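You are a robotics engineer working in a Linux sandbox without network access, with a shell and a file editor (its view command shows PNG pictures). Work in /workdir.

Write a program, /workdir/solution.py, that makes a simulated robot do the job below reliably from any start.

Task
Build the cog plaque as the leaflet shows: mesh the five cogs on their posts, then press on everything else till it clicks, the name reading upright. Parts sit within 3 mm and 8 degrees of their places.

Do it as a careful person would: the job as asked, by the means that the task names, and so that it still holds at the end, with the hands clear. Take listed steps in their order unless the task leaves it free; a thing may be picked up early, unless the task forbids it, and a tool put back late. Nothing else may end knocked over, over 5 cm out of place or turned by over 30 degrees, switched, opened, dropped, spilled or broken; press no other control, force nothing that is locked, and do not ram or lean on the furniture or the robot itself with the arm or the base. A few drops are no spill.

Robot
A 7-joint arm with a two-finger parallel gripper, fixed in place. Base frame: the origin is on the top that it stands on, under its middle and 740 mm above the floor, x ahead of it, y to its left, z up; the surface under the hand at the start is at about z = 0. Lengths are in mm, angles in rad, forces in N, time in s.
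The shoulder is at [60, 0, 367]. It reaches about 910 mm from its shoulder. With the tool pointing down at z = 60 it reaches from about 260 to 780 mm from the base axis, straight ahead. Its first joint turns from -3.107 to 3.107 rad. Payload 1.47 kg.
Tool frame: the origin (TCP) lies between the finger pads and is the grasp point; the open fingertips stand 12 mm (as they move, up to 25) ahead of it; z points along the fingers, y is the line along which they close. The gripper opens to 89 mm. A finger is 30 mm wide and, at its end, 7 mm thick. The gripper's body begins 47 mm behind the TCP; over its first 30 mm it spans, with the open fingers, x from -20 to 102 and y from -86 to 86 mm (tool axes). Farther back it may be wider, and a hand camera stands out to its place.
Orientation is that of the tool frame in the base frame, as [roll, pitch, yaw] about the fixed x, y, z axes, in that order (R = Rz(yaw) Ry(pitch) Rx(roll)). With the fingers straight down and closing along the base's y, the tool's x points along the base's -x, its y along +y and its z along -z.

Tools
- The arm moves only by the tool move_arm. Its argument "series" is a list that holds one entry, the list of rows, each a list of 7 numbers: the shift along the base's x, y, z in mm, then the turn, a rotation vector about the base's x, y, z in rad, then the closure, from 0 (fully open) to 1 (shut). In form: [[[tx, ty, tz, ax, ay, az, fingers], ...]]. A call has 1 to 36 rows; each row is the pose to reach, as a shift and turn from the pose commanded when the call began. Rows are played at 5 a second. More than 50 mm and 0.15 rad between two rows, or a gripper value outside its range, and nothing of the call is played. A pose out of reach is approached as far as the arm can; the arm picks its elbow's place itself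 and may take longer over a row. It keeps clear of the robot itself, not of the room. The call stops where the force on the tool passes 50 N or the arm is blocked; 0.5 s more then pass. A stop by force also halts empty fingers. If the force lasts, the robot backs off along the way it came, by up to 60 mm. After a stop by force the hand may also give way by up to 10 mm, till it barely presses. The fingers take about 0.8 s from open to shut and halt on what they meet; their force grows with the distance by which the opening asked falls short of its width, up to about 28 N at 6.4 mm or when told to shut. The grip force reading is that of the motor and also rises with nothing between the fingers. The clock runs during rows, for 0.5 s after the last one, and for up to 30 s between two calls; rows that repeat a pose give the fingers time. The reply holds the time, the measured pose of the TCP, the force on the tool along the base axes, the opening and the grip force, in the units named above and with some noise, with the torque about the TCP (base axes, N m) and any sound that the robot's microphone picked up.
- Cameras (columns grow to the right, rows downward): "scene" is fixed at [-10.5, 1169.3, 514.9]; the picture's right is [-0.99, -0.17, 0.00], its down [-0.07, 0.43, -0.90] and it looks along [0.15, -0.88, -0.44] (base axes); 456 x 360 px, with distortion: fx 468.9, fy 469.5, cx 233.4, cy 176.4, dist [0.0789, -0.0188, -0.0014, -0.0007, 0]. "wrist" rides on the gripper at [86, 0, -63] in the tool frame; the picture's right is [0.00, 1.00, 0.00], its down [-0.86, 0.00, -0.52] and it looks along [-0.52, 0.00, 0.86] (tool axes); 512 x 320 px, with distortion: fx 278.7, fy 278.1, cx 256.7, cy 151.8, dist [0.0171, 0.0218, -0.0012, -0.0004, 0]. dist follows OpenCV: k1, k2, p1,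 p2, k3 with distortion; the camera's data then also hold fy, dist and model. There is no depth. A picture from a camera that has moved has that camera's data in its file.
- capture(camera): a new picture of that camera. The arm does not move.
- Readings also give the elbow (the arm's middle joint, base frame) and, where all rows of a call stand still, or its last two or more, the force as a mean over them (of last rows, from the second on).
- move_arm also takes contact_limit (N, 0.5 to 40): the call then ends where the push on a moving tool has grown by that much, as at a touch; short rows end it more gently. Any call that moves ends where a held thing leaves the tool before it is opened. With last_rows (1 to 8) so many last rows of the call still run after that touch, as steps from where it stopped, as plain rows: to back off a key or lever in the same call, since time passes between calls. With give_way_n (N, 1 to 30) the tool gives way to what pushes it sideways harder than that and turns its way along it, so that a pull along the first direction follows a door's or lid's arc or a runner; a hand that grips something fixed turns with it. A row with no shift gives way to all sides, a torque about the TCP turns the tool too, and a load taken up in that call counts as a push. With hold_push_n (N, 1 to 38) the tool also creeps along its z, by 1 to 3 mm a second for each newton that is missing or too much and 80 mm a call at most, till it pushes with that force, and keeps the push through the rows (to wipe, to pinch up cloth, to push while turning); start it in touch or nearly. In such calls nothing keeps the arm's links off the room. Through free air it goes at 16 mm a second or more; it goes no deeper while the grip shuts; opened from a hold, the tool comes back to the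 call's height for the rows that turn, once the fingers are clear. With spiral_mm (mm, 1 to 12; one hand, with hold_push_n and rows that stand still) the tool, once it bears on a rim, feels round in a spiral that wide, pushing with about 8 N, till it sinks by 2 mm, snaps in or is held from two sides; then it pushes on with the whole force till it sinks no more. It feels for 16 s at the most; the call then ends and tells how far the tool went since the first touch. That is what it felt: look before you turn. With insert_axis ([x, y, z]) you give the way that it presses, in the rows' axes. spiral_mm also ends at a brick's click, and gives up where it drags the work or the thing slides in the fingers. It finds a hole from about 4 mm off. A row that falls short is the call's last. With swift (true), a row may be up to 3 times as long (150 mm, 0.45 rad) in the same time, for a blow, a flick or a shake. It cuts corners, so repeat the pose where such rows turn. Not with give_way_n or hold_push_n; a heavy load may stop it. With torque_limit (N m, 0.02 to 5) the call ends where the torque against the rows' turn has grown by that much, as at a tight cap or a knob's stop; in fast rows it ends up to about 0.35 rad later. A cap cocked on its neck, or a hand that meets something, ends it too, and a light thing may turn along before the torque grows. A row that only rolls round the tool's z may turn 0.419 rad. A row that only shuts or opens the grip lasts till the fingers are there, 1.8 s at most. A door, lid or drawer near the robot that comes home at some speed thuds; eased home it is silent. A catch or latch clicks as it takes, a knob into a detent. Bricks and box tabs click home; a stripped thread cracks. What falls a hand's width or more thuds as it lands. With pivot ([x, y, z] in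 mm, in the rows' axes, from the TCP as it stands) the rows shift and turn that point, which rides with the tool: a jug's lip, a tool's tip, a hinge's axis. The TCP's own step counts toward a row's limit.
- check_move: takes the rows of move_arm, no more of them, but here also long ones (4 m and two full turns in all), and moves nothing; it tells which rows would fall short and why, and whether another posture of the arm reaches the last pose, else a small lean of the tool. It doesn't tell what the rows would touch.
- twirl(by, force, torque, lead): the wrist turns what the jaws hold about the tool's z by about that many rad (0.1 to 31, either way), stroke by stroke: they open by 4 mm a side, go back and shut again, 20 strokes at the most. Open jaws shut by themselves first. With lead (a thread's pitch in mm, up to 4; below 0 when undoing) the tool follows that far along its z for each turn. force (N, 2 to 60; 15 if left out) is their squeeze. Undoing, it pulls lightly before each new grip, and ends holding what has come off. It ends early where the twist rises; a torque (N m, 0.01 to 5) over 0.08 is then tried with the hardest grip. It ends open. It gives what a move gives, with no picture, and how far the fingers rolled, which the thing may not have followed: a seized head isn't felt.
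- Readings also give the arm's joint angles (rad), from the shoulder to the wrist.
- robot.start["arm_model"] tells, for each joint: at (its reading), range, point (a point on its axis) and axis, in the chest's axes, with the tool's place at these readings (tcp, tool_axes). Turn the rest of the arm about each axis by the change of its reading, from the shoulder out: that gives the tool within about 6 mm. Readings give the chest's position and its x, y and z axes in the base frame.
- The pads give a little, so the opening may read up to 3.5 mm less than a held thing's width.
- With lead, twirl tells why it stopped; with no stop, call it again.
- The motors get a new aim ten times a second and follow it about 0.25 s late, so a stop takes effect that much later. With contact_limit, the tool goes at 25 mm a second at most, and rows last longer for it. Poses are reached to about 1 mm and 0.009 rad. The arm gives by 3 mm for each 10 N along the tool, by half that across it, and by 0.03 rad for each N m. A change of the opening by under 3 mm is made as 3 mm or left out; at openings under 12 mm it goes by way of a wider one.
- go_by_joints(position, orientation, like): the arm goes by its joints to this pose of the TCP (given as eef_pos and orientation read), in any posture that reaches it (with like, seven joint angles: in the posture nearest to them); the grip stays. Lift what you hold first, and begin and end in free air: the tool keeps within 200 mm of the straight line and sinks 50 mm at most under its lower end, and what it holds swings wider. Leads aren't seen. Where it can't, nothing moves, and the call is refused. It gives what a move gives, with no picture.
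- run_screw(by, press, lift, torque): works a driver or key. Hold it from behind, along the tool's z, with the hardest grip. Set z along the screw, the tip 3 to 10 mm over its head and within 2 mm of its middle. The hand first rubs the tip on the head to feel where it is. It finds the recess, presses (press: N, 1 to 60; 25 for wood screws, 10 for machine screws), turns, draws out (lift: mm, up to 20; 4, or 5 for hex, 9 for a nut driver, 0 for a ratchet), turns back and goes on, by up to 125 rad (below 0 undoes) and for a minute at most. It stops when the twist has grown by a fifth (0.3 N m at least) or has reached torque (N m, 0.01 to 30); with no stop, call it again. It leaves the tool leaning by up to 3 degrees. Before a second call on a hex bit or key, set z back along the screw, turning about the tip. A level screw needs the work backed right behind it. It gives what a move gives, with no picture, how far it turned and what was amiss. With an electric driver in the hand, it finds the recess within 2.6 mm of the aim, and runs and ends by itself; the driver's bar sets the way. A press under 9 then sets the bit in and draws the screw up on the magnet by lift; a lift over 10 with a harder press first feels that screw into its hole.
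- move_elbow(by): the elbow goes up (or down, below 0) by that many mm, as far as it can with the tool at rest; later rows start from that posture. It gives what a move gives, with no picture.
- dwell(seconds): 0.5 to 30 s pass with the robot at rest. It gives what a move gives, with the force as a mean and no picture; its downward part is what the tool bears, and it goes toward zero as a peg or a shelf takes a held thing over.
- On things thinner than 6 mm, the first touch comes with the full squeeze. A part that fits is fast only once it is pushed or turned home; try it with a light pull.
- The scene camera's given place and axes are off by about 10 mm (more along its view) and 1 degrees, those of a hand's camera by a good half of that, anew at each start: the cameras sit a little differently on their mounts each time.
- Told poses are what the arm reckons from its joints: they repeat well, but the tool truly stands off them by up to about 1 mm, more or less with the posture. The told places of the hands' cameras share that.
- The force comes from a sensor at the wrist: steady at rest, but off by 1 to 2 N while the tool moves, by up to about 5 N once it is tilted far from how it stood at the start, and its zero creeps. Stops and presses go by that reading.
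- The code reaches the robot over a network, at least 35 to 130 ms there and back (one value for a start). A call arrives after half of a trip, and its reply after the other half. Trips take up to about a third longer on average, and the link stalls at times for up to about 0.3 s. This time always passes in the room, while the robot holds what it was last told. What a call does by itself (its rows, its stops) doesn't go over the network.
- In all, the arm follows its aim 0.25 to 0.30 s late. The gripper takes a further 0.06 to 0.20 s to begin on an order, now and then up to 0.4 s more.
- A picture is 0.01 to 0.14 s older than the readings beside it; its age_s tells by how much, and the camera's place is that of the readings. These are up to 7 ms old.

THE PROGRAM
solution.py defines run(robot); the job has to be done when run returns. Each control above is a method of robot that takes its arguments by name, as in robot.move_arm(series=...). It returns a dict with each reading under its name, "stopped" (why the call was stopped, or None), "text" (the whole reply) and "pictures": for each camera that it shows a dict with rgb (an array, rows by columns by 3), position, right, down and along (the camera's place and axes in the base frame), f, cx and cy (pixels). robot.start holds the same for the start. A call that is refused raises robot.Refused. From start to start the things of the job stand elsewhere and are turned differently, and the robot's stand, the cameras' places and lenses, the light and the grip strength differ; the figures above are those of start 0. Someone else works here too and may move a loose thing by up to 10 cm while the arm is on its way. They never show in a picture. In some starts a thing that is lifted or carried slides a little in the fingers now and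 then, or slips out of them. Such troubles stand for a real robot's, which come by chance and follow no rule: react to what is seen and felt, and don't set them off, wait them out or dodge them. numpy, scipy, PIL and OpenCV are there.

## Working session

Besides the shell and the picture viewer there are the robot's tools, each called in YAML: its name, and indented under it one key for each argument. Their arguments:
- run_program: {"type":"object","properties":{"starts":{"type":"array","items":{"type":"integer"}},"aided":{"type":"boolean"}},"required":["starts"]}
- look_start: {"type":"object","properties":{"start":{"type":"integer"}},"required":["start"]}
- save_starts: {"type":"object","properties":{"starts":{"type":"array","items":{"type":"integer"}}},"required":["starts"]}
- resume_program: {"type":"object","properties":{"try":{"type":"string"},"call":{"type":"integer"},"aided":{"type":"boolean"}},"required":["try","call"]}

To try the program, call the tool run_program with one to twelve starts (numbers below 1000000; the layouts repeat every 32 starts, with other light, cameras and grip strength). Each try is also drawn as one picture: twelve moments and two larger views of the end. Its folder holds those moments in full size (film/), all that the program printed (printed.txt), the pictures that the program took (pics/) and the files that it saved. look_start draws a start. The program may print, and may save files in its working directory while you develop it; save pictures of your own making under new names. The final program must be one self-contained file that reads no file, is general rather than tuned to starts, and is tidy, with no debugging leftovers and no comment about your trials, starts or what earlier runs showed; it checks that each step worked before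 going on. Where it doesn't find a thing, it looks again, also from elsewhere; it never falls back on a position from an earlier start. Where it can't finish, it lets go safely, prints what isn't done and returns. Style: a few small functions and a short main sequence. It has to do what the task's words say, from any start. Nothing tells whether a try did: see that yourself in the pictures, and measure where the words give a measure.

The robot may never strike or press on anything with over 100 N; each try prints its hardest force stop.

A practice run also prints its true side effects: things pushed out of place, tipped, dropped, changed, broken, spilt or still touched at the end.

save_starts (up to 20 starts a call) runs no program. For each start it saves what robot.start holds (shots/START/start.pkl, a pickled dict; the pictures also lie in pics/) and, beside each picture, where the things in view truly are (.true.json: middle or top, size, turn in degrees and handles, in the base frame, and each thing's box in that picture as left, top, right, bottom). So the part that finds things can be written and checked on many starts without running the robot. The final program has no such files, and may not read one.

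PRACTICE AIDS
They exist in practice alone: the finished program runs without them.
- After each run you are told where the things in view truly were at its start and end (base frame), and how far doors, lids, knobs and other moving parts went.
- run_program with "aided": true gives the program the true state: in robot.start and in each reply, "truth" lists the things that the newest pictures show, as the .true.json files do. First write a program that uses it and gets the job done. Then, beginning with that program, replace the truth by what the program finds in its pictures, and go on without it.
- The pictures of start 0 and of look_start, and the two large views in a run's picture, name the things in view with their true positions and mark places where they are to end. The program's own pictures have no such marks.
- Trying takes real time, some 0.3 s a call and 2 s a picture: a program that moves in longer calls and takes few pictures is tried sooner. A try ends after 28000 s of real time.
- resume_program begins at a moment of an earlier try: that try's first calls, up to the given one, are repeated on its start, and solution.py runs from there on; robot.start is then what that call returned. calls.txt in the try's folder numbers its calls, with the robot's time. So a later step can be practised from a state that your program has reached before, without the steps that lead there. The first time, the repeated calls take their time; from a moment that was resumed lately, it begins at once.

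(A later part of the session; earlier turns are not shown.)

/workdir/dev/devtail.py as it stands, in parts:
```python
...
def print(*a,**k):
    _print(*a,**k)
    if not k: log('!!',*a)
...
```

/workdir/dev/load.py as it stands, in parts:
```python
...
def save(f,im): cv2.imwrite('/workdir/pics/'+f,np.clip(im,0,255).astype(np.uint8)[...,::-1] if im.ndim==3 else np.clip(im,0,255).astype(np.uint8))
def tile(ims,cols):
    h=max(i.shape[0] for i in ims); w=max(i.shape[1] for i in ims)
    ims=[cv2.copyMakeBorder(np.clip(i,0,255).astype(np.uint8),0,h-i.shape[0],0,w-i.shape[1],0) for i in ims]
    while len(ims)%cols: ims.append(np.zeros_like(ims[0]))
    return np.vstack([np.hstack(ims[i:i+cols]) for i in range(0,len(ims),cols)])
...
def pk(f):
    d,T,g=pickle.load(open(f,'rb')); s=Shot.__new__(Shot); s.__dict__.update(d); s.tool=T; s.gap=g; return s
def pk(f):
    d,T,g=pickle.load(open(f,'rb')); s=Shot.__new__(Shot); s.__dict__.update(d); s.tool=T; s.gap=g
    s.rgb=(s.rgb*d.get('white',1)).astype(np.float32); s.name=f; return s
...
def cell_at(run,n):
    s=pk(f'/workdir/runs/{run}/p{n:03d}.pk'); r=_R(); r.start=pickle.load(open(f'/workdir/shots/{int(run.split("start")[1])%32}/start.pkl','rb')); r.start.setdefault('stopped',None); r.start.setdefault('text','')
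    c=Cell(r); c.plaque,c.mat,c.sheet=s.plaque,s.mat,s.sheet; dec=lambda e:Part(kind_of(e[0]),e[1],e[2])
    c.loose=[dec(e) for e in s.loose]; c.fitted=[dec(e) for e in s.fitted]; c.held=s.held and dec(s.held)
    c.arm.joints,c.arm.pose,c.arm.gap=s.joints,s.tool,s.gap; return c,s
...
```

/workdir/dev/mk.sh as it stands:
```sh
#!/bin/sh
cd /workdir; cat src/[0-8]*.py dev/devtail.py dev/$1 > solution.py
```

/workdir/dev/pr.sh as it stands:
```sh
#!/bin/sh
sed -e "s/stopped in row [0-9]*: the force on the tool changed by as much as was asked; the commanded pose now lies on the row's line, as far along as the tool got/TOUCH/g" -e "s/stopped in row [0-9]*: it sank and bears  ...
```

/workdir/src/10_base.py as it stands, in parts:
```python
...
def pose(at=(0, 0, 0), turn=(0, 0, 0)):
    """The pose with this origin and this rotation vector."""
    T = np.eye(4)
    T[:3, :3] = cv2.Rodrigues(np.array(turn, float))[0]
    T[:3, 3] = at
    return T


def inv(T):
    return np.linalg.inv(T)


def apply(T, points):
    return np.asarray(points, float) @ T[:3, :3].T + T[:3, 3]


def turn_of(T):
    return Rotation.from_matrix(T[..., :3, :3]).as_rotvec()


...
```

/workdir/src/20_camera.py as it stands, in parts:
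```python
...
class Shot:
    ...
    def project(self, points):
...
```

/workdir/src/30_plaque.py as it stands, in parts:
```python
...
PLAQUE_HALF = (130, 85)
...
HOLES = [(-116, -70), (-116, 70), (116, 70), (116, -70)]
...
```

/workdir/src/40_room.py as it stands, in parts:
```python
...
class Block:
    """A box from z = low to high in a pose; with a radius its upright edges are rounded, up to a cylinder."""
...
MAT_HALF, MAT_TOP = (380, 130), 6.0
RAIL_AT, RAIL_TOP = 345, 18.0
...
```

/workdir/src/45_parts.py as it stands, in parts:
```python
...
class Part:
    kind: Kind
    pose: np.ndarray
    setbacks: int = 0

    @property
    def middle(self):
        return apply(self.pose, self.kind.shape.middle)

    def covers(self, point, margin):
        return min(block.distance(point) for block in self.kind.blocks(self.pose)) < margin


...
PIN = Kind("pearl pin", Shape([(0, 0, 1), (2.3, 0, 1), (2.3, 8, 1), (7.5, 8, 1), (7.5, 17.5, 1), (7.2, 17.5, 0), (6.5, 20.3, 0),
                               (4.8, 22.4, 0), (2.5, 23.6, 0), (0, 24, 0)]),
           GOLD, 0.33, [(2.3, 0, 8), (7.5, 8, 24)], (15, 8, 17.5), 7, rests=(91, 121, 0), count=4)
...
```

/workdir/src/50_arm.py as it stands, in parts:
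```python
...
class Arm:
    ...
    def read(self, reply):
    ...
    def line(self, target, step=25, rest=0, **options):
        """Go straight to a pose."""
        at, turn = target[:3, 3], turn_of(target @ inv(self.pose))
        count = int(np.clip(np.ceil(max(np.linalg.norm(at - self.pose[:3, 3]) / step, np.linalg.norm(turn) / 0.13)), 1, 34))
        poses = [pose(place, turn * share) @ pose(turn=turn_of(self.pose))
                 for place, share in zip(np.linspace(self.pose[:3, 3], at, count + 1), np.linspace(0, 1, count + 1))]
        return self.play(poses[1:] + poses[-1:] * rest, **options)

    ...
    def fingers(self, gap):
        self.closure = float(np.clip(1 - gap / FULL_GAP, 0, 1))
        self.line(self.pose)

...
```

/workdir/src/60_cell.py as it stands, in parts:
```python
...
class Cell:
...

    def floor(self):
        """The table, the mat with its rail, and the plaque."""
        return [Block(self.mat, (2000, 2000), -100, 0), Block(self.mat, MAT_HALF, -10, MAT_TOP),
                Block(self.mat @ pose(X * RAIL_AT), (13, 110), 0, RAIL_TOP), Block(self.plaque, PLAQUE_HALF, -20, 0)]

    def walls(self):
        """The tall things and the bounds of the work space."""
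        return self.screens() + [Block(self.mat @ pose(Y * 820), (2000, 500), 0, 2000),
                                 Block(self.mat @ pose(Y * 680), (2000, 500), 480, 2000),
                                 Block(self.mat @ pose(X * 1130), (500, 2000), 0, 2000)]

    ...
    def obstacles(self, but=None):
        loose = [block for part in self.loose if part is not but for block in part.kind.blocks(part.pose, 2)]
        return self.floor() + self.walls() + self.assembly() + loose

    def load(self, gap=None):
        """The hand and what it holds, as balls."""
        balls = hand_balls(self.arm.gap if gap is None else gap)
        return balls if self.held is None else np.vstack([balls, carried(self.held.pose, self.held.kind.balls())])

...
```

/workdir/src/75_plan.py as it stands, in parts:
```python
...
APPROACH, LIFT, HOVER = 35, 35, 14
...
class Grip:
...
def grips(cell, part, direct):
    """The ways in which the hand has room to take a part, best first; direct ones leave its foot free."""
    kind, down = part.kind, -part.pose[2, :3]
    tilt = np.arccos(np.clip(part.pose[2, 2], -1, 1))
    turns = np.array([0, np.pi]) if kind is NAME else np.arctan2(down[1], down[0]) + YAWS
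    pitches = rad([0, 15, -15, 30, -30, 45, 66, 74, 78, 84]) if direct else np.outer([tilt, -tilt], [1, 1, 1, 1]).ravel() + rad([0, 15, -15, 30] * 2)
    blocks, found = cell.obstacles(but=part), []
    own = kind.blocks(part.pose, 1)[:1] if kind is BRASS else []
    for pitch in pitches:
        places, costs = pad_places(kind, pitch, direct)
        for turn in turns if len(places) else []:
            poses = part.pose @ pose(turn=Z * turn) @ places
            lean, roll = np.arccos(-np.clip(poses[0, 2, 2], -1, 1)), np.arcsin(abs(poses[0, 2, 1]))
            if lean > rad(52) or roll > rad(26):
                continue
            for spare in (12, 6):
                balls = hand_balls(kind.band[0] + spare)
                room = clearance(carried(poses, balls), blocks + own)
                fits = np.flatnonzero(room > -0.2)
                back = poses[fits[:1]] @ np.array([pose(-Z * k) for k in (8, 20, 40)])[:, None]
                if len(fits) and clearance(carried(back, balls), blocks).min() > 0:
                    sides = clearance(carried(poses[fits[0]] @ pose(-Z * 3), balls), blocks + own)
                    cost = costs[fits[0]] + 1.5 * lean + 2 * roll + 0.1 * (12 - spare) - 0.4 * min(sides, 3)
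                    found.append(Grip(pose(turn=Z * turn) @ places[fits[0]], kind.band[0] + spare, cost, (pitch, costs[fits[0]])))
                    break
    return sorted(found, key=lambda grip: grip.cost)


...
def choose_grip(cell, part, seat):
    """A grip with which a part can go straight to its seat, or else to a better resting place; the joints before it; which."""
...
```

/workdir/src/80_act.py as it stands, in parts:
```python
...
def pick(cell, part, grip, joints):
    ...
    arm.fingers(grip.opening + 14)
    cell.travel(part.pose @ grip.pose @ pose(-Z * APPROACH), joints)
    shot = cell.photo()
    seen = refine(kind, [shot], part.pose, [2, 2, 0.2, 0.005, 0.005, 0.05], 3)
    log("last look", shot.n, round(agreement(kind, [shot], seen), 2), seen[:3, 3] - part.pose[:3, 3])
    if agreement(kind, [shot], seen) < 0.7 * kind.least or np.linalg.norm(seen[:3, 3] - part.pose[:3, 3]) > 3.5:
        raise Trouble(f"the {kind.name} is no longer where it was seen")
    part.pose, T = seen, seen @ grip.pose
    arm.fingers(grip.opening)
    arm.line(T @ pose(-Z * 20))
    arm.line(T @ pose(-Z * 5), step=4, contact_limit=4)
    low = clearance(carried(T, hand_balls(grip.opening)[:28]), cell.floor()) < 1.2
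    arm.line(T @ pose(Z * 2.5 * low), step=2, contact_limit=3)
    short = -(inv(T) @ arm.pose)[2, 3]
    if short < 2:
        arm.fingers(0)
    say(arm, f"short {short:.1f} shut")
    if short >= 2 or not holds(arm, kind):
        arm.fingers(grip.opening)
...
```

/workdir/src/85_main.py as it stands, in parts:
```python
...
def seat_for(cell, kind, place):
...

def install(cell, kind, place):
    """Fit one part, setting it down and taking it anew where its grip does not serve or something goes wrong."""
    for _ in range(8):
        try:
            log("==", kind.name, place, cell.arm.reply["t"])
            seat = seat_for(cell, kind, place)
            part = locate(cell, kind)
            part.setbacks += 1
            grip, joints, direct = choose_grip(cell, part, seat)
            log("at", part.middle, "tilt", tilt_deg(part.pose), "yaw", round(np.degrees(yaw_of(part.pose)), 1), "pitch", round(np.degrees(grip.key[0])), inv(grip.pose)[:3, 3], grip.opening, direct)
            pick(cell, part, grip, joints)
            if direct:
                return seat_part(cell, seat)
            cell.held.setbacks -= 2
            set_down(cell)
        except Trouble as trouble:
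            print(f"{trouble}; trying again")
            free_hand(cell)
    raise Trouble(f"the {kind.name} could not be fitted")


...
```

```bash
cd /workdir; sh dev/pr.sh runs/017_start32/log.txt | cut -c1-200 | tail -n 130
```

```text
== rose cap (42.3, 31.8) 400.1
examine 61 [np.float64(0.54), np.float64(0.54)] tilt 10
at [ 85.7 394.2 9.3] tilt 0 yaw 0.4 pitch 0 [ 0. 0. 29.] 34 True
last look 63 0.51 [-0.2 0.2 -0.1]
short -0.4 shut t 414.4 [ 85.9 394.6 28.5] F [-0.1 0.1 0.5] gap 22.3 28.1 
in hand 64 0.45 [ 0.8 1.6 -0.1] [-0.2 0.6 -0. ] [ -0.2 -0. 28.8 -153.2 -94.4 0.1]
marks [0.5 0.7 0.3]
engage beside 0.5 above -1.2 [-0.4 -0.3 -8.2 0.4 -1.1 -0.4] t 429.9 [309.3 233.9 69.9] F [-0.5 0.5 4.4] gap 21.6 27.5 ['went: [-1.2, 0.1, -1.0]', 'heard: snap', 'SANK']
== rose cap (77.6, 9.3) 432.8
examine 65 [np.float64(0.53), np.float64(0.53)] tilt 89
at [430. 33.8 10.1] tilt 84 yaw 8.2 pitch 69 [-1.1 -0. 28.1] 28 False
last look 67 0.58 [ 0.9 0.3 -0.1]
short 0.1 shut t 448.1 [429.8 27.7 35.2] F [-0.2 -0. 0.3] gap 23.3 27.7 
in hand 68 0.58 [-0. 0.5 0.1] [0.3 1.6 0.3] [ -1.4 -0. 28.3 141.3 16.8 97.2]
== rose cap (77.6, 9.3) 462.2
examine 69 [np.float64(0.66), np.float64(0.69)] tilt 79
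at [203.3 462.1 16.1] tilt 84 yaw 94.4 pitch 84 [-22.9 0. 15.5] 34 True
last look 71 0.59 [0.5 0.7 0. ]
short -0.1 shut t 476.6 [205.9 476.2 31.2] F [-0.1 0. 1.3] gap 22.3 27.4 
in hand 72 0.37 [-1.3 -0.9 0. ] [-0.2 0.1 0.1] [ -23.2 -0. 15.9 -132.5 1.9 -120.2]
marks [0.3 0.2 0.9 0.2 0.1 0.4 0.7 0.7 1.1 1. ]
engage beside 1.2 above 1.8 [-0.8 0.9 -5.2 -0.2 -0.9 1.2] t 495.4 [288.9 183.9 68.8] F [-0.5 -0.2 3.4] gap 21.6 27.8 ['went: [-1.2, -1.0, -3.9]', 'SANK']
push 12 t 496.6 [288.9 184.4 68.3] F [ 0.1 -1.4 10. ] gap 21.6 27.9 
push 18 t 497.8 [289. 184.5 68.1] F [ 0.2 -1.4 16.2] gap 21.6 28.2 
push 24 t 499.0 [288.9 184.6 67.9] F [ 0.3 -2.1 22.6] gap 21.6 28.5 
before press 73 0.6 [ 0.8 -1.2 0.6 -4.1 0.4 0.2]
touch 0.4 t 511.9 [289.3 198.3 86. ] F [0.3 0.4 0.7] gap 0.0 21.9 ["TOUCH"]
push 8 t 513.2 [290.3 199.2 84.7] F [-0.1 0.1 5.7] gap 0.0 22.2 
push 14 t 514.4 [290.4 199.2 84. ] F [-1. -1.7 13.7] gap 0.0 22.0 ['heard: snap']
== pearl pin (-116, -70) 515.6
examine 74 [np.float64(0.51), np.float64(0.5)] tilt 91
at [ 236.9 -135.3 7.4] tilt 91 yaw -101.0 pitch 84 [-24.7 -0. 22. ] 21 True
last look 76 0.39 [-0.3 0.7 -0.1]
short 6.3 shut t 534.7 [ 233.8 -119.2 32.7] F [0.1 0.2 0.3] gap 20.9 0.0 ["TOUCH"]
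!! the fingers did not get round the pearl pin; trying again
== pearl pin (-116, -70) 536.7
examine 77 [np.float64(0.5), np.float64(0.61)] tilt 89
at [ 405. -122.9 7.3] tilt 91 yaw -130.5 pitch 121 [-19.9 0. 12.6] 27 False
last look 79 0.55 [ 0.1 0. -0.1]
short 1.1 shut t 556.4 [ 406.9 -124.1 29.2] F [-0.3 -0.3 0.4] gap 14.9 27.6 
in hand 80 0.51 [0.7 1.8 0.2] [-0.1 0.7 -0.2] [ -19.5 0. 13.7 -85.7 4.1 -152.8]
== pearl pin (-116, -70) 572.6
examine 81 [np.float64(0.59), np.float64(0.49)] tilt 91
at [198.7 464.6 13.4] tilt 91 yaw -39.8 pitch 84 [-24.7 -0. 22. ] 27 True
last look 83 0.52 [-1. 0.2 -0.1]
short 0.3 shut t 589.0 [195.8 479.9 32.8] F [ 0.2 -0. 0.7] gap 14.9 28.1 
refused [ 1.3 0.6 0. 2. -0.1 0.7 -0.3] [ 1.7 0.6 0. 2.1 -1.3 1.4 2.6]
in hand 84 0.58 [0.5 0.4 0.1] [0. 0.8 0.2] [-24.6 -0. 22.5 133.3 1.4 119.7]
marks [0.9 1.2 1.2 1.5 1.3 1.1]
engage beside 2.5 above 0.5 [-0.7 -1.1 -7.8 -1.2 -1.5 3.3] t 617.4 [192.6 389.5 42.2] F [-0.1 0.2 4.2] gap 14.9 27.7 ['went: [-1.8, -1.6, -1.5]']
before press 85 0.58 [-0.2 -1.6 -0.3 -5. 1.5 0.1]
touch -0.7 t 633.6 [210.2 391.6 59.9] F [0. 0. 0.4] gap 0.0 22.8 ["TOUCH"]
push 8 t 634.8 [210.2 392.4 59.2] F [-0.2 -0.8 6.5] gap 0.0 21.7 
push 14 t 635.9 [210.2 392.2 58.3] F [-1. -3.2 12.7] gap 0.0 22.0 ['heard: snap']
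== pearl pin (-116, 70) 637.1
examine 86 [np.float64(0.48), np.float64(0.49)] tilt 90
at [ 446.7 -165.1 7.3] tilt 91 yaw 74.0 pitch 84 [-24.7 0. 22. ] 27 True
last look 88 0.52 [-1.1 0.5 -0.1]
short 0.2 shut t 656.9 [ 430. -163.1 26.8] F [0.2 0.1 0.5] gap 14.9 28.1 
in hand 89 0.54 [0.7 0.3 0.1] [-0.1 0.5 0. ] [-25.2 -0. 22.6 130.5 7.4 117.3]
marks [2.8 3.4]
plaque again [ 0.6 -0.4 -0.3 0. 0. -0.3]
in hand 91 0.57 [ 0.7 -0.7 0. ] [-0.1 0.3 0.1] [-24.7 0.3 23.2 131.1 7.5 116.9]
marks [0.6 0.7]
engage beside 1.8 above 1.1 [-0.4 0.5 -7.1 0.4 -0.6 0. ] t 676.1 [334.7 396.7 43.3] F [-0.9 0. 2.1] gap 14.9 27.6 ['went: [-2.0, 0.9, -6.4]', 'SANK']
before press 92 0.57 [-0.2 -1.3 -1.1 -5. 0.4 -0.1]
touch -0.5 t 688.7 [349.7 390.2 60.1] F [ 0.1 -0.4 1. ] gap 0.0 23.1 ["TOUCH"]
push 8 t 689.9 [350.8 391.3 58.9] F [-0.4 -1.1 6.6] gap 0.0 22.4 
push 14 t 691.1 [350.7 390.9 58.4] F [-2.3 -3.2 13. ] gap 0.0 21.9 ['heard: snap']
== pearl pin (116, 70) 692.3
examine 93 [np.float64(0.46), np.float64(0.45)] tilt 90
at [292.2 24.7 13.4] tilt 91 yaw 73.4 pitch 84 [-24.7 0. 22. ] 27 True
last look 95 0.41 [-1.1 -0.7 -0.1]
short 0.1 shut t 715.6 [284.5 9.8 32.7] F [ 0. -0.1 0.8] gap 14.9 27.5 
in hand 96 0.52 [-0.1 2. -0.1] [-0. -0.9 0.1] [ -25.2 -0. 22.3 -133.5 0.1 -120.7]
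marks [1.1 1.2 1. 1. 0.9 0.9 1.1 1.1]
engage beside 2.5 above 1.6 [-0.8 -1.3 -6.7 -0.3 -2. -0.3] t 743.9 [341.8 142.1 43.1] F [-0.1 -1. 3.3] gap 14.9 27.7 ['went: [0.1, -1.7, -1.5]']
before press 97 0.65 [-1.1 0.6 -1.9 2.2 3.9 0. ]
touch -0.7 t 757.1 [348.8 158.6 59.9] F [ 0. -0.1 0.9] gap 0.0 22.8 ["TOUCH"]
push 8 t 758.3 [348.9 158.2 58.5] F [-1.4 0.1 6.9] gap 0.0 22.0 ['heard: snap']
== pearl pin (116, -70) 759.5
examine 98 [np.float64(0.51), np.float64(0.51)] tilt 91
at [ 236.9 -135.2 7.4] tilt 91 yaw -7.3 pitch 78 [-24.5 0. 25.9] 21 True
last look 100 0.41 [-0.6 1.5 -0.1]
short 6.8 shut t 777.9 [ 232.8 -115.2 33.9] F [0.2 0.1 0.2] gap 20.9 0.1 ["TOUCH"]
!! the fingers did not get round the pearl pin; trying again
== pearl pin (116, -70) 780.0
examine 101 [np.float64(0.49), np.float64(0.49)] tilt 90
at [ 237. -135.3 7.4] tilt 91 yaw -83.0 pitch 84 [-24.7 -0. 22. ] 21 True
last look 103 0.38 [-0.5 1.3 -0.1]
short 6.6 shut t 799.7 [ 233.6 -119.1 33. ] F [0.2 0. 0.4] gap 20.9 0.1 ["TOUCH"]
!! the fingers did not get round the pearl pin; trying again
== pearl pin (116, -70) 801.6
examine 104 [np.float64(0.5), np.float64(0.48)] tilt 91
at [ 236.8 -135.3 7.4] tilt 91 yaw -30.7 pitch 78 [-24.5 -0. 25.9] 21 True
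last look 106 0.43 [-0.4 1.7 -0.1]
short 7.0 shut t 820.4 [ 232.4 -114.3 33.9] F [ 0.2 -0.4 0.4] gap 20.9 0.1 ["TOUCH"]
!! the fingers did not get round the pearl pin; trying again
== pearl pin (116, -70) 822.3
examine 107 [np.float64(0.5), np.float64(0.5)] tilt 91
at [ 237. -135.4 7.3] tilt 91 yaw 5.0 pitch 84 [-24.7 -0. 22. ] 21 True
last look 109 0.39 [-0.5 2.5 -0.1]
short 6.7 shut t 841.1 [ 233.9 -117.8 33.1] F [0.3 0. 0.7] gap 20.9 0.2 ["TOUCH"]
!! the fingers did not get round the pearl pin; trying again
== pearl pin (116, -70) 843.1
examine 110 [np.float64(0.5), np.float64(0.49)] tilt 90
at [ 237.1 -135.2 7.3] tilt 91 yaw -142.6 pitch 84 [-24.7 -0. 22. ] 21 True
last look 112 0.41 [-0.4 0.9 -0.1]
short 6.6 shut t 862.1 [ 233.5 -118.9 32.9] F [0.2 0.3 0.3] gap 20.9 0.2 ["TOUCH"]
!! the fingers did not get round the pearl pin; trying again
== pearl pin (116, -70) 864.1
examine 113 [np.float64(0.49), np.float64(0.49)] tilt 90
at [ 236.9 -135.3 7.4] tilt 91 yaw -142.1 pitch 84 [-24.7 0. 22. ] 21 True
last look 115 0.39 [-0.5 1.4 -0.1]
short 6.4 shut t 883.1 [ 233. -119. 32.8] F [0.2 0.1 0.6] gap 20.9 0.1 ["TOUCH"]
!! the fingers did not get round the pearl pin; trying again
== pearl pin (116, -70) 885.3
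examine 116 [np.float64(0.52), np.float64(0.5)] tilt 90
at [ 236.9 -135.3 7.3] tilt 91 yaw -157.0 pitch 78 [-24.5 -0. 26.4] 21 True
last look 118 0.41 [-0.6 1.6 -0.1]
short 6.2 shut t 904.6 [ 232.2 -115.3 33.8] F [-0.1 0.1 0.3] gap 20.9 0.2 ["TOUCH"]
!! the fingers did not get round the pearl pin; trying again
== pearl pin (116, -70) 906.5
examine 119 [np.float64(0.51), np.float64(0.5)] tilt 91
at [ 236.8 -135.3 7.3] tilt 91 yaw -155.8 pitch 78 [-24.5 -0. 25.9] 21 True
last look 121 0.42 [-0.6 2.4 -0.1]
short 6.9 shut t 925.5 [ 232.2 -114.2 33.9] F [0.1 0.3 0.1] gap 20.9 0.1 ["TOUCH"]
!! the fingers did not get round the pearl pin; trying again
!! Stopped: the pearl pin could not be fitted. Not fitted: pearl pin, dial, name plate.
final 122 936.1 clicks 9
```

View /workdir/runs/017_start32/film.png

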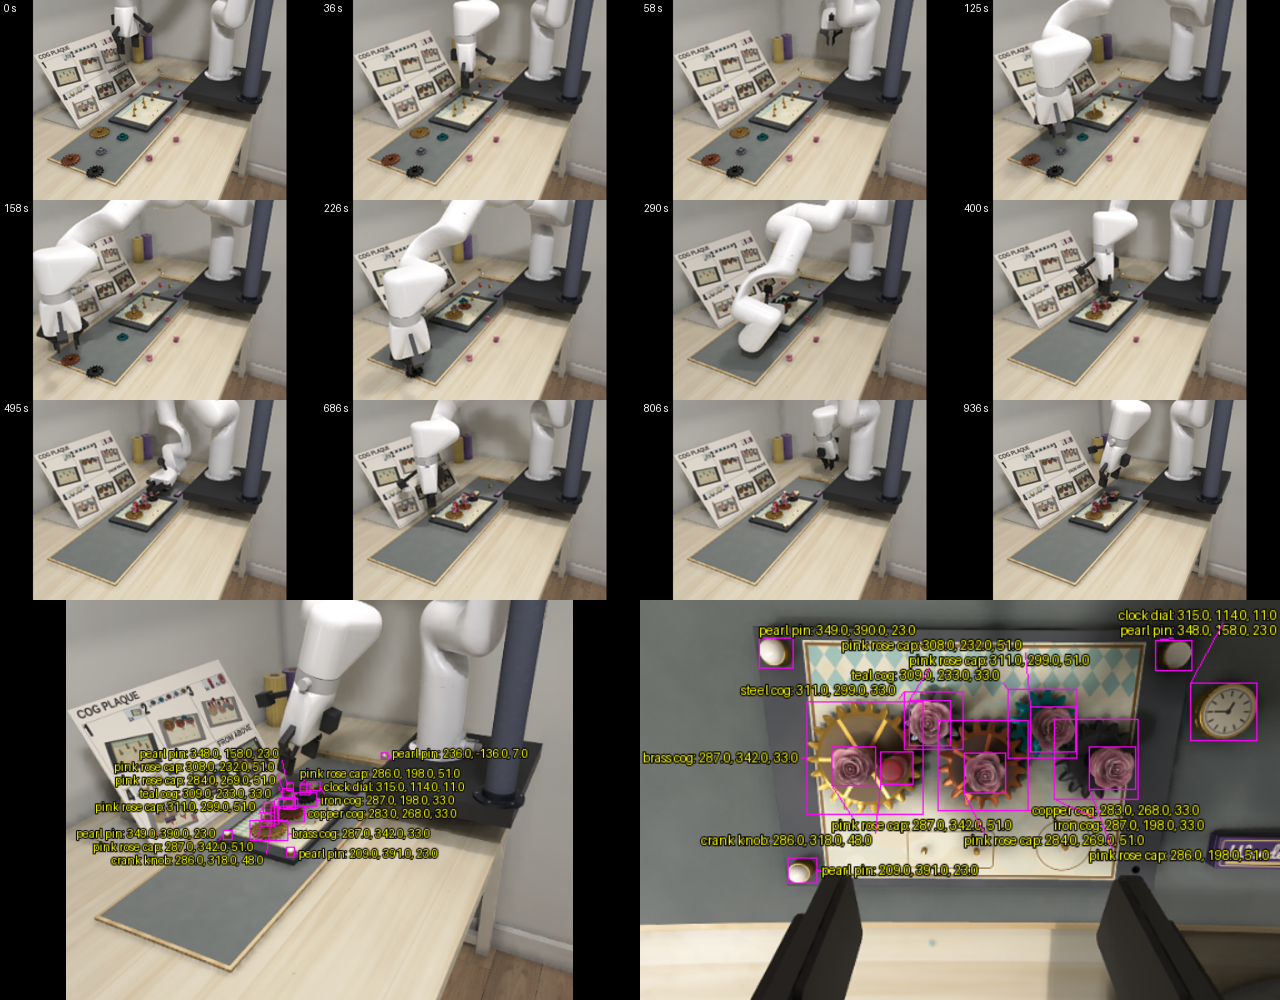

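```bash
cd /workdir; ls runs/017_start32/pics | wc -l; ls runs/017_start32/pics | head -5; awk '{print $4}' runs/017_start32/calls.txt | sort | uniq -c; ls -l --time-style=full-iso runs/017_start32/p0{01,02,03,20,21,22,23,24}.pk runs/017_start32/p122.pk; python - <<'E'
exec(open('/workdir/dev/load.py').read())
ims=[]
for n in (98,99,100):
    s=pk(f'runs/017_start32/p{n:03d}.pk'); im=np.clip(s.rgb,0,255).astype(np.uint8).copy()
    c,_=cell_at('017_start32',n)
    for b in c.floor()[1:3]:
        P=apply(b.pose,[[x*b.half[0],y*b.half[1],b.half[2]] for x,y in((1,1),(1,-1),(-1,-1),(-1,1),(1,1))])
        P=np.vstack([np.linspace(a,b_,200) for a,b_ in zip(P,P[1:])])
        for u,v in s.project(P[(P-s.eye)@s.pose[:3,2]>20]):
            if 0<=u<511 and 0<=v<319: im[int(v),int(u)]=(0,255,0)
    ims.append(cv2.resize(im,None,fx=1.5,fy=1.5))
save('a.png',tile(ims,2)); print(apply(inv(c.mat),[236.9,-135.3,7]))
E
```

```text
250
000_scene.json
000_scene.png
000_wrist.json
000_wrist.png
001_scene.json
    123 capture
    192 go_by_joints
    275 move_arm
-rw-r--r-- 1 agent agent 657060 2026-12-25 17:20:17.044510783 +0000 runs/017_start32/p001.pk
-rw-r--r-- 1 agent agent 657060 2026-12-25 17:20:20.276740130 +0000 runs/017_start32/p002.pk
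-rw-r--r-- 1 agent agent 657060 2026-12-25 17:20:24.353208954 +0000 runs/017_start32/p003.pk
-rw-r--r-- 1 agent agent 660138 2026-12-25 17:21:45.600177611 +0000 runs/017_start32/p020.pk
-rw-r--r-- 1 agent agent 660137 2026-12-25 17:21:57.881120301 +0000 runs/017_start32/p021.pk
-rw-r--r-- 1 agent agent 659962 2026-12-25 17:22:15.108992513 +0000 runs/017_start32/p022.pk
-rw-r--r-- 1 agent agent 659963 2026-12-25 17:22:16.337286413 +0000 runs/017_start32/p023.pk
-rw-r--r-- 1 agent agent 659963 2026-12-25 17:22:17.980759492 +0000 runs/017_start32/p024.pk
-rw-r--r-- 1 agent agent 660140 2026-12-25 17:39:49.419434265 +0000 runs/017_start32/p122.pk
[410.46 -42.82   7.17]
```

View /workdir/pics/a.png

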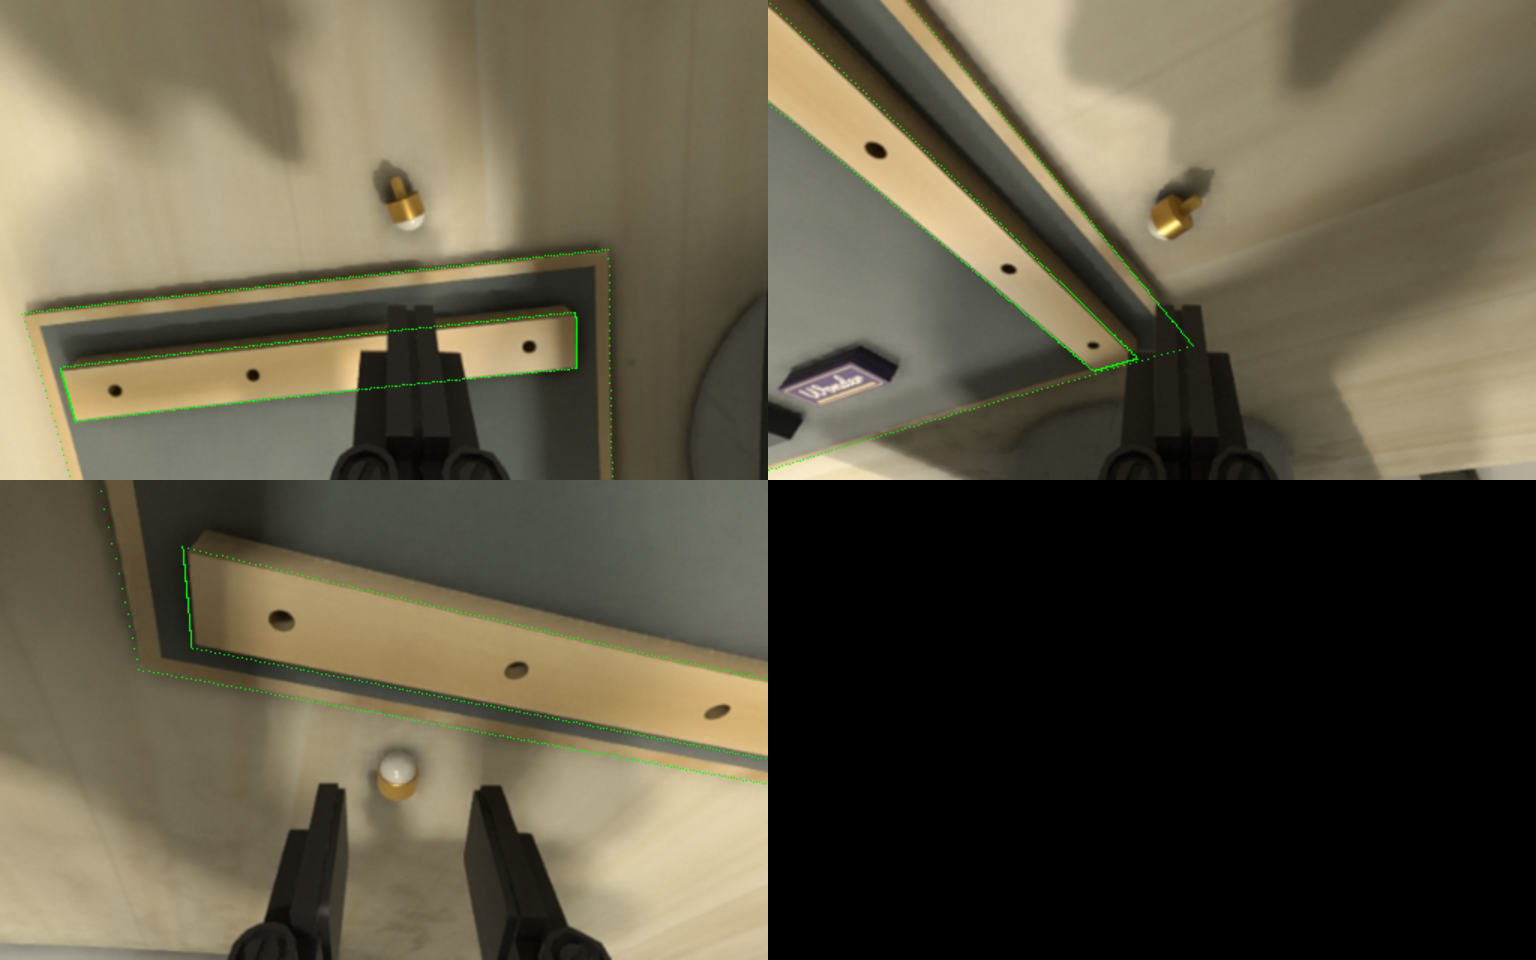

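```bash
cd /workdir; python - <<'E'
import collections
L=[l.split() for l in open('runs/017_start32/calls.txt')]
t=0; d=collections.defaultdict(list)
for l in L:
    d[l[3]].append(float(l[1])-t); t=float(l[1])
import numpy as np
for k,v in d.items(): print(k,len(v),round(sum(v)),np.percentile(v,[10,50,90,100]).round(1))
E
sh dev/pr.sh runs/017_start32/log.txt | cut -c1-170 | head -n 90
```

```text
capture 123 6 [0.  0.1 0.1 0.1]
move_arm 275 474 [ 0.8  1.2  2.3 19.2]
go_by_joints 192 456 [ 1.2  2.   4.  32.3]
bearings 40.2 [-6.5 -3.3 -3.5 0.4 -0.1 -0.7] [279.9 275.1 19.8 -0. -0. -90. ] True
survey 59.9 []
== brass cog (-67.5, 8.5) 59.9
examine 18 [np.float64(0.55), np.float64(0.52)] tilt 0
at [349.9 475. 14.4] tilt 0 yaw -90.0 pitch 0 [-0. 0. 32.7] 28 True
last look 20 0.55 [-0. 0. 0.]
short -0.3 shut t 107.0 [349.6 474.6 38.3] F [-0.5 0.1 0.4] gap 14.9 27.7 
in hand 21 0.52 [-0.5 1.3 -0. ] [0.4 0.1 0.1] [ 0.4 0. 32.4 36.8 -176.1 -0. ]
marks [0.1 0.5 0.8 0.4 0.3 0.2 0.4 0.5 0.2 0.2]
engage beside 0.9 above -0.6 [ 0.8 -0.4 -24.6 0.2 0.2 0. ] t 118.3 [286.9 341.3 56.2] F [ 0.1 -0.8 1.3] gap 14.9 27.9 ['went: [-0.3, -0.4, -23.1]', 'SANK']
after 22 0.53 [-0. -0.5 -0.2 0. -0. 0.3]
== steel cog (-24.6, 33) 121.2
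examine 23 [np.float64(0.52), np.float64(0.38)] tilt 1
at [274.6 560.2 14.4] tilt 0 yaw 5.2 pitch 0 [-0. 0. 32.7] 28 True
last look 25 0.37 [ 0.3 -0.3 0. ]
short -0.3 shut t 135.1 [275.3 559.8 38.6] F [ 0.1 -0.3 0.3] gap 16.1 27.7 
in hand 26 0.41 [ 0.8 1.1 -0.1] [ 0.1 1.3 -0.5] [ 0.5 -0. 32.7 -42.6 -174.8 0. ]
marks [0.8 0.3 0.3 0.3 0.3 0.5 0.2 0.5 0.3]
engage beside 1.0 above -1.5 [ 0.8 -0.7 -25.5 -0.4 -0.7 -0. ] t 147.1 [311.4 299.4 56.5] F [-0.7 -1.1 2.4] gap 16.1 28.1 ['went: [-0.5, -0.5, -23.5]', 'SANK']
after 27 0.38 [-0.5 0.3 -0.1 -0. -0. 0.7]
== copper cog (6.8, 5) 150.0
examine 28 [np.float64(0.41), np.float64(0.52)] tilt 1
at [334.5 631.5 15. ] tilt 1 yaw 7.3 pitch 0 [ 0. 0. 32.7] 28 True
last look 30 0.51 [-0.2 -0.3 0.1]
short -0.9 shut t 163.4 [334.3 632.1 39. ] F [0.2 0.1 0.2] gap 14.9 27.7 
in hand 31 0.53 [ 1.4 0.9 -0.1] [-0.1 1. -0.1] [ -0. 0. 32.4 -75.5 -163.3 0.1]
marks [0.5 0.5 0.4 0.4 0.4 0.4 0.2 0.1]
engage beside 0.7 above -1.2 [ -0.5 -0.4 -25.2 0.8 0.5 -0.1] t 180.1 [283. 268.5 56.9] F [ 0.1 -0.4 3.1] gap 14.9 27.4 ['went: [-0.8, -0.4, 0.0]', 'SANK']
after 32 0.52 [-0.7 0.6 0. -0.1 -0. -0.2]
== teal cog (42.3, 31.8) 183.1
examine 33 [np.float64(0.44), np.float64(0.54)] tilt 1
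at [258. 465.1 14.3] tilt 0 yaw 9.0 pitch 0 [-0. 0. 32.7] 28 True
last look 35 0.52 [ 0. -0. 0.1]
short 0.5 shut t 196.9 [258.1 465.4 39. ] F [ 0.1 -0.2 0.2] gap 16.1 28.0 
in hand 36 0.64 [1.3 1.2 0.1] [-0. -0.4 0. ] [ 0.1 0. 33.1 -46.4 -173.9 0. ]
marks [0.3 0.1 0.2 0.1]
engage beside 1.6 above -1.5 [ 1.1 -1.1 -25.5 -0.2 -0.6 -0.1] t 208.5 [308.9 231.9 57.3] F [-0.8 -0.5 1.9] gap 16.1 28.2 ['went: [-1.0, -0.6, -24.0]', 'SANK']
after 37 0.49 [-0.5 -0.3 -0. -0.1 0. 0.6]
== iron cog (77.6, 9.3) 211.1
examine 38 [np.float64(0.41), np.float64(0.44)] tilt 1
at [233.1 640.3 15. ] tilt 1 yaw 8.2 pitch 0 [-0. 0. 32.7] 28 True
last look 40 0.4 [ 0.4 -0.3 0. ]
short 0.9 shut t 225.7 [233. 640.7 38.8] F [-0. -0.2 0.3] gap 14.9 27.9 
in hand 41 0.37 [3. 1.1 0.1] [ 0.1 -0.4 -0.8] [ -0.3 0. 32.3 -68.1 -166.6 0. ]
marks [0.4 0.3 0.5 0.1 0. ]
engage beside 0.2 above 0.8 [ -0.2 -0.1 -23.2 -0.6 0.3 -0. ] t 246.7 [287.1 197. 60.2] F [0.6 0.1 3.3] gap 14.9 28.4 ['went: [-0.1, -0.6, -0.1]', 'SANK']
after 42 0.39 [ 0. -0.1 -0. -0. -0. 0.2]
== crank knob (-67.5, 8.5) 249.2
crank 43 [ 0.7 -0.4 -0.2 0.1 0. -0.1]
examine 45 [np.float64(0.94), np.float64(0.81)] tilt 87
at [342.2 26.7 12.3] tilt 90 yaw -144.8 pitch 84 [-34.8 -0. 23.8] 25 True
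last look 47 0.57 [ 0.6 1. -0.1]
short 0.1 shut t 273.6 [330.9 43.2 32.4] F [-0.4 -0.5 1.7] gap 12.7 27.9 
in hand 48 0.27 [-1.1 -0.2 0.1] [ 0.1 0.6 -0. ] [ -35.3 -0. 23.8 -132.3 3.1 -119.4]
marks [1.1 1.6 0.8 0.9 0.9 1.1 1.1 1. ]
engage beside 2.4 above -0.7 [ 1.2 -2.1 -7.7 0.1 -0.1 -0.3] t 290.3 [280.9 336. 67.7] F [0.3 0.3 3.7] gap 12.7 28.3 ['went: [-2.1, -1.7, -6.6]', 'SANK']
push 12 t 291.5 [280.9 336.2 66.2] F [-0.9 -0.7 8.6] gap 12.7 27.5 ['heard: snap']
== rose cap (-67.5, 8.5) 294.7
examine 49 [np.float64(0.65), np.float64(0.45)] tilt 5
at [405.2 183.8 16.1] tilt 5 yaw 9.7 pitch 15 [-8.6 -0. 31.1] 34 True
last look 51 0.59 [-1. -0.1 -0. ]
short 0.8 shut t 320.1 [402.1 183.6 39.4] F [-0.2 -0.1 0.2] gap 21.6 28.0 
in hand 52 0.41 [-0.5 1.6 0.1] [ 0.2 -0.9 0.4] [ -8.3 0. 31.9 -6.9 165. -0.9]
marks [0.2 0.3 0.6 0.9 0.7 0.6]
engage beside 0.6 above 1.6 [ 0.4 0.5 -5.4 0.1 -0.2 -0.1] t 329.7 [287.3 342.2 76.1] F [-0.5 -1.2 3.1] gap 21.6 28.1 ['went: [-0.3, -0.3, -4.9]', 'SANK']
push 12 t 330.9 [287. 342.4 74.6] F [-1.6 -2.2 10.3] gap 21.6 27.3 ['heard: snap']
== rose cap (-24.6, 33) 333.7
examine 53 [np.float64(0.67), np.float64(0.51)] tilt 9
at [166.7 297.6 15.3] tilt 0 yaw 2.3 pitch 0 [-0. 0. 29.] 34 True
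last look 55 0.47 [-0.4 -0. 0.1]
short -0.3 shut t 355.8 [166.6 298.1 35. ] F [-0. -0.1 0.1] gap 22.1 27.9 
in hand 56 0.47 [-0.1 0.1 0.2] [-0. -1.2 0.3] [ 0. -0. 29. 27.7 177.7 0. ]
marks [1.1 1.3 0.4 0.9 0.7 0.8 0.6 0.7 0.4]
engage beside 1.3 above -0.8 [ 0.7 -1.1 -7.8 0.1 -0.4 -0.2] t 363.7 [312.4 298.1 70.1] F [-0.9 -0.9 2.9] gap 22.1 27.8 ['went: [-0.8, -0.4, -5.2]', 'heard: snap', 'SANK']
== rose cap (6.8, 5) 366.2
examine 57 [np.float64(0.75), np.float64(0.47)] tilt 4
at [121.1 519. 9.4] tilt 0 yaw 15.3 pitch 0 [ 0. 0. 29.] 34 True
last look 59 0.49 [ 0.1 -0.7 -0.1]
short 0.2 shut t 381.1 [121.2 518.9 29.2] F [-0.1 0.1 1.4] gap 23.3 28.2 
in hand 60 0.41 [1.1 0.2 0.3] [-0.1 -2.3 0.2] [ -0.6 0. 29.4 -132.9 -121.3 0. ]
marks [0.5 1.1 0.7 0.3 0.4 0.5 0.1 0.1 0.2]
engage beside 1.1 above -0.2 [-1.1 -0.3 -7.2 0.2 -0.6 -0.4] t 395.5 [282.6 267.9 72. ] F [-1.1 -0.7 4.2] gap 22.8 27.3 ['went: [-0.8, 0.0, 0.2]', 'SANK']
push 12 t 396.7 [282.9 267.9 70.6] F [-1.2 -3.3 10. ] gap 22.8 28.7 ['heard: snap']
== rose cap (42.3, 31.8) 400.1
examine 61 [np.float64(0.54), np.float64(0.54)] tilt 10
at [ 85.7 394.2 9.3] tilt 0 yaw 0.4 pitch 0 [ 0. 0. 29.] 34 True
last look 63 0.51 [-0.2 0.2 -0.1]
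short -0.4 shut t 414.4 [ 85.9 394.6 28.5] F [-0.1 0.1 0.5] gap 22.3 28.1 
in hand 64 0.45 [ 0.8 1.6 -0.1] [-0.2 0.6 -0. ] [ -0.2 -0. 28.8 -153.2 -94.4 0.1]
marks [0.5 0.7 0.3]
```

```bash
cd /workdir; cat > dev/sub.py <<'E'
def sub(f,a,b):
    f='/workdir/'+f; s=open(f).read(); assert s.count(a)==1,(f,a,s.count(a)); open(f,'w').write(s.replace(a,b))
def between(f,a,b,new):
    f='/workdir/'+f; s=open(f).read(); i=s.index(a); j=s.index(b,i) if b else len(s); open(f,'w').write(s[:i]+new+s[j:])
E
python - <<'E'
exec(open('/workdir/dev/sub.py').read())
between('src/60_cell.py','    def floor','    def walls','''    def floor(self, rim=0.0):
        """The table, the mat with its rail, and the plaque, each so much wider."""
        return [Block(self.mat, (2000, 2000), -100, 0), Block(self.mat, MAT_HALF, -10, MAT_TOP, rim),
                Block(self.mat @ pose(X * RAIL_AT), (13, 110), 0, RAIL_TOP, rim), Block(self.plaque, PLAQUE_HALF, -20, 0, rim)]

''')
sub('src/60_cell.py','return self.floor() + self.walls()','return self.floor(2.5) + self.walls()')
sub('src/45_parts.py','    setbacks: int = 0\n','    setbacks: int = 0\n    misses: tuple = ()      # the tool poses at which the fingers did not get round it\n')
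sub('src/80_act.py','''        arm.fingers(grip.opening)
        arm.line(T @ pose(-Z * APPROACH), step=12)
''','''        part.misses += (T,)
        arm.fingers(grip.opening)
        arm.line(T @ pose(-Z * APPROACH), step=12)
''')
sub('src/75_plan.py','''                    found.append(Grip(''','''                    cost += sum(3 * np.exp(-np.linalg.norm(turn_of(miss @ inv(poses[0]))) / 0.3) for miss in part.misses)
                    found.append(Grip(''')
sub('src/85_main.py','''            install(cell, kind, place)
    except''','''            dev_install(cell, kind, place)
    except''')
E
cat >> dev/devtail.py <<'E'
def dev_install(cell,kind,place):
    try: install(cell,kind,place)
    except Trouble as e:
        if kind.teeth: raise
        print('GAVE UP',e)
E
cat > dev/t1.py <<'E'
exec(open('/workdir/dev/load.py').read())
c,s=cell_at('017_start32',100)
p=[p for p in c.loose if p.kind is PIN][0]
seat=seat_for(c,PIN,HOLES[3])
for k in range(4):
    t=time.time(); g,j,d=choose_grip(c,p,seat); T=p.pose@g.pose
    print(d,np.degrees(g.key[0]),inv(g.pose)[:3,3],g.opening,g.cost,T[:3,3],T[:3,2],time.time()-t); p.misses+=(T,)
E
python dev/t1.py
cat > dev/f1.py <<'E'
STEPS=STEPS[-3:]
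E
sh dev/mk.sh f1.py
```

```text
False -105.99896046568246 [17.26 -0.   16.19] 27 -4.8138628897829925 [ 236.78 -134.78   27.66] [-0.06  0.25 -0.97] 0.5720882415771484
False 75.99896046568247 [-7.37  0.   22.78] 27 -4.814070719937096 [ 236.65 -134.26   27.66] [ 0.06 -0.25 -0.97] 0.48332810401916504
False 90.99896046568246 [-12.75   0.    21.98] 27 -2.3732846854434033 [ 242.31 -133.19   28.78] [-0.25 -0.06 -0.97] 0.6271545886993408
False -90.99896046568246 [12.75 -0.   21.98] 27 -2.3732025918564714 [ 242.31 -133.19   28.78] [-0.25 -0.06 -0.97] 0.6187589168548584
```

```bash
cd /workdir; echo 'STEPS=STEPS[-2:]+STEPS[-4:-2]' > dev/f1.py; sh dev/mk.sh f1.py
```

```text
(no output)
```

run_program:
  starts: [1]

```text
start 1: the program ran to its end; ended at 552 s after 355 calls; force stops 0; side effects: none; picture: runs/018_start1/film.png
truly, at the start (base frame, mm): brass cog middle [359.0, 467.0, 15.0], turned 158.0 degrees; steel cog middle [274.0, 593.0, 15.0], turned 150.0 degrees; copper cog middle [357.0, 660.0, 14.0], turned -110.0 degrees; teal cog middle [257.0, 465.0, 15.0], turned -21.0 degrees; iron cog middle [183.0, 603.0, 15.0], turned 28.0 degrees; pink rose cap middle [50.0, 434.0, 9.0], turned 6.0 degrees; pink rose cap middle [380.0, 66.0, 15.0], turned 68.0 degrees; pink rose cap middle [188.0, 530.0, 15.0], turned 127.0 degrees; pink rose cap middle [292.0, 16.0, 15.0], turned 31.0 degrees; pink rose cap middle [134.0, 409.0, 9.0], turned -5.0 degrees; pearl pin middle [303.0, -45.0, 13.0], turned 113.0 degrees; pearl pin middle [373.0, -129.0, 7.0], turned -53.0 degrees; pearl pin middle [419.0, -51.0, 7.0], turned -91.0 degrees; crank knob middle [253.0, 42.0, 12.0], turned -147.0 degrees; clock dial middle [304.0, 90.0, 11.0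], turned -90.0 degrees; name plate middle [107.0, 246.0, 5.0], turned 15.0 degrees
truly, at the end (base frame, mm): brass cog middle [359.0, 467.0, 15.0], turned 158.0 degrees; steel cog middle [274.0, 593.0, 15.0], turned 150.0 degrees; copper cog middle [357.0, 661.0, 14.0], turned -110.0 degrees; teal cog middle [257.0, 465.0, 15.0], turned -21.0 degrees; iron cog middle [183.0, 603.0, 15.0], turned 28.0 degrees; pink rose cap middle [50.0, 434.0, 9.0], turned 6.0 degrees; pink rose cap middle [380.0, 66.0, 15.0], turned 68.0 degrees; pink rose cap middle [188.0, 530.0, 15.0], turned 127.0 degrees; pink rose cap middle [292.0, 16.0, 15.0], turned 31.0 degrees; pink rose cap middle [134.0, 409.0, 9.0], turned -5.0 degrees; pearl pin middle [303.0, -45.0, 14.0], turned 113.0 degrees; pearl pin middle [210.0, 158.0, 23.0], turned -63.0 degrees; pearl pin middle [419.0, -51.0, 7.0], turned -91.0 degrees; crank knob middle [254.0, 43.0, 12.0], turned -144.0 degrees; clock dial middle [228.0, 211.0, 25.0], turned -90.0 degrees; name plate middle [107.0, 246.0, 5.0], turned 15.0 degrees
the name plate cannot be gripped; trying again
the name plate cannot be gripped; trying again
the name plate cannot be gripped; trying again
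the name plate cannot be gripped; trying again
the name plate cannot be gripped; trying again
the name plate cannot be gripped; trying again
the name plate cannot be gripped; trying again
the name plate cannot be gripped; trying again
GAVE UP the name plate could not be fitted
the pearl pin cannot be brought to its place as it is held; trying again
GAVE UP the pearl pin could not be fitted
```

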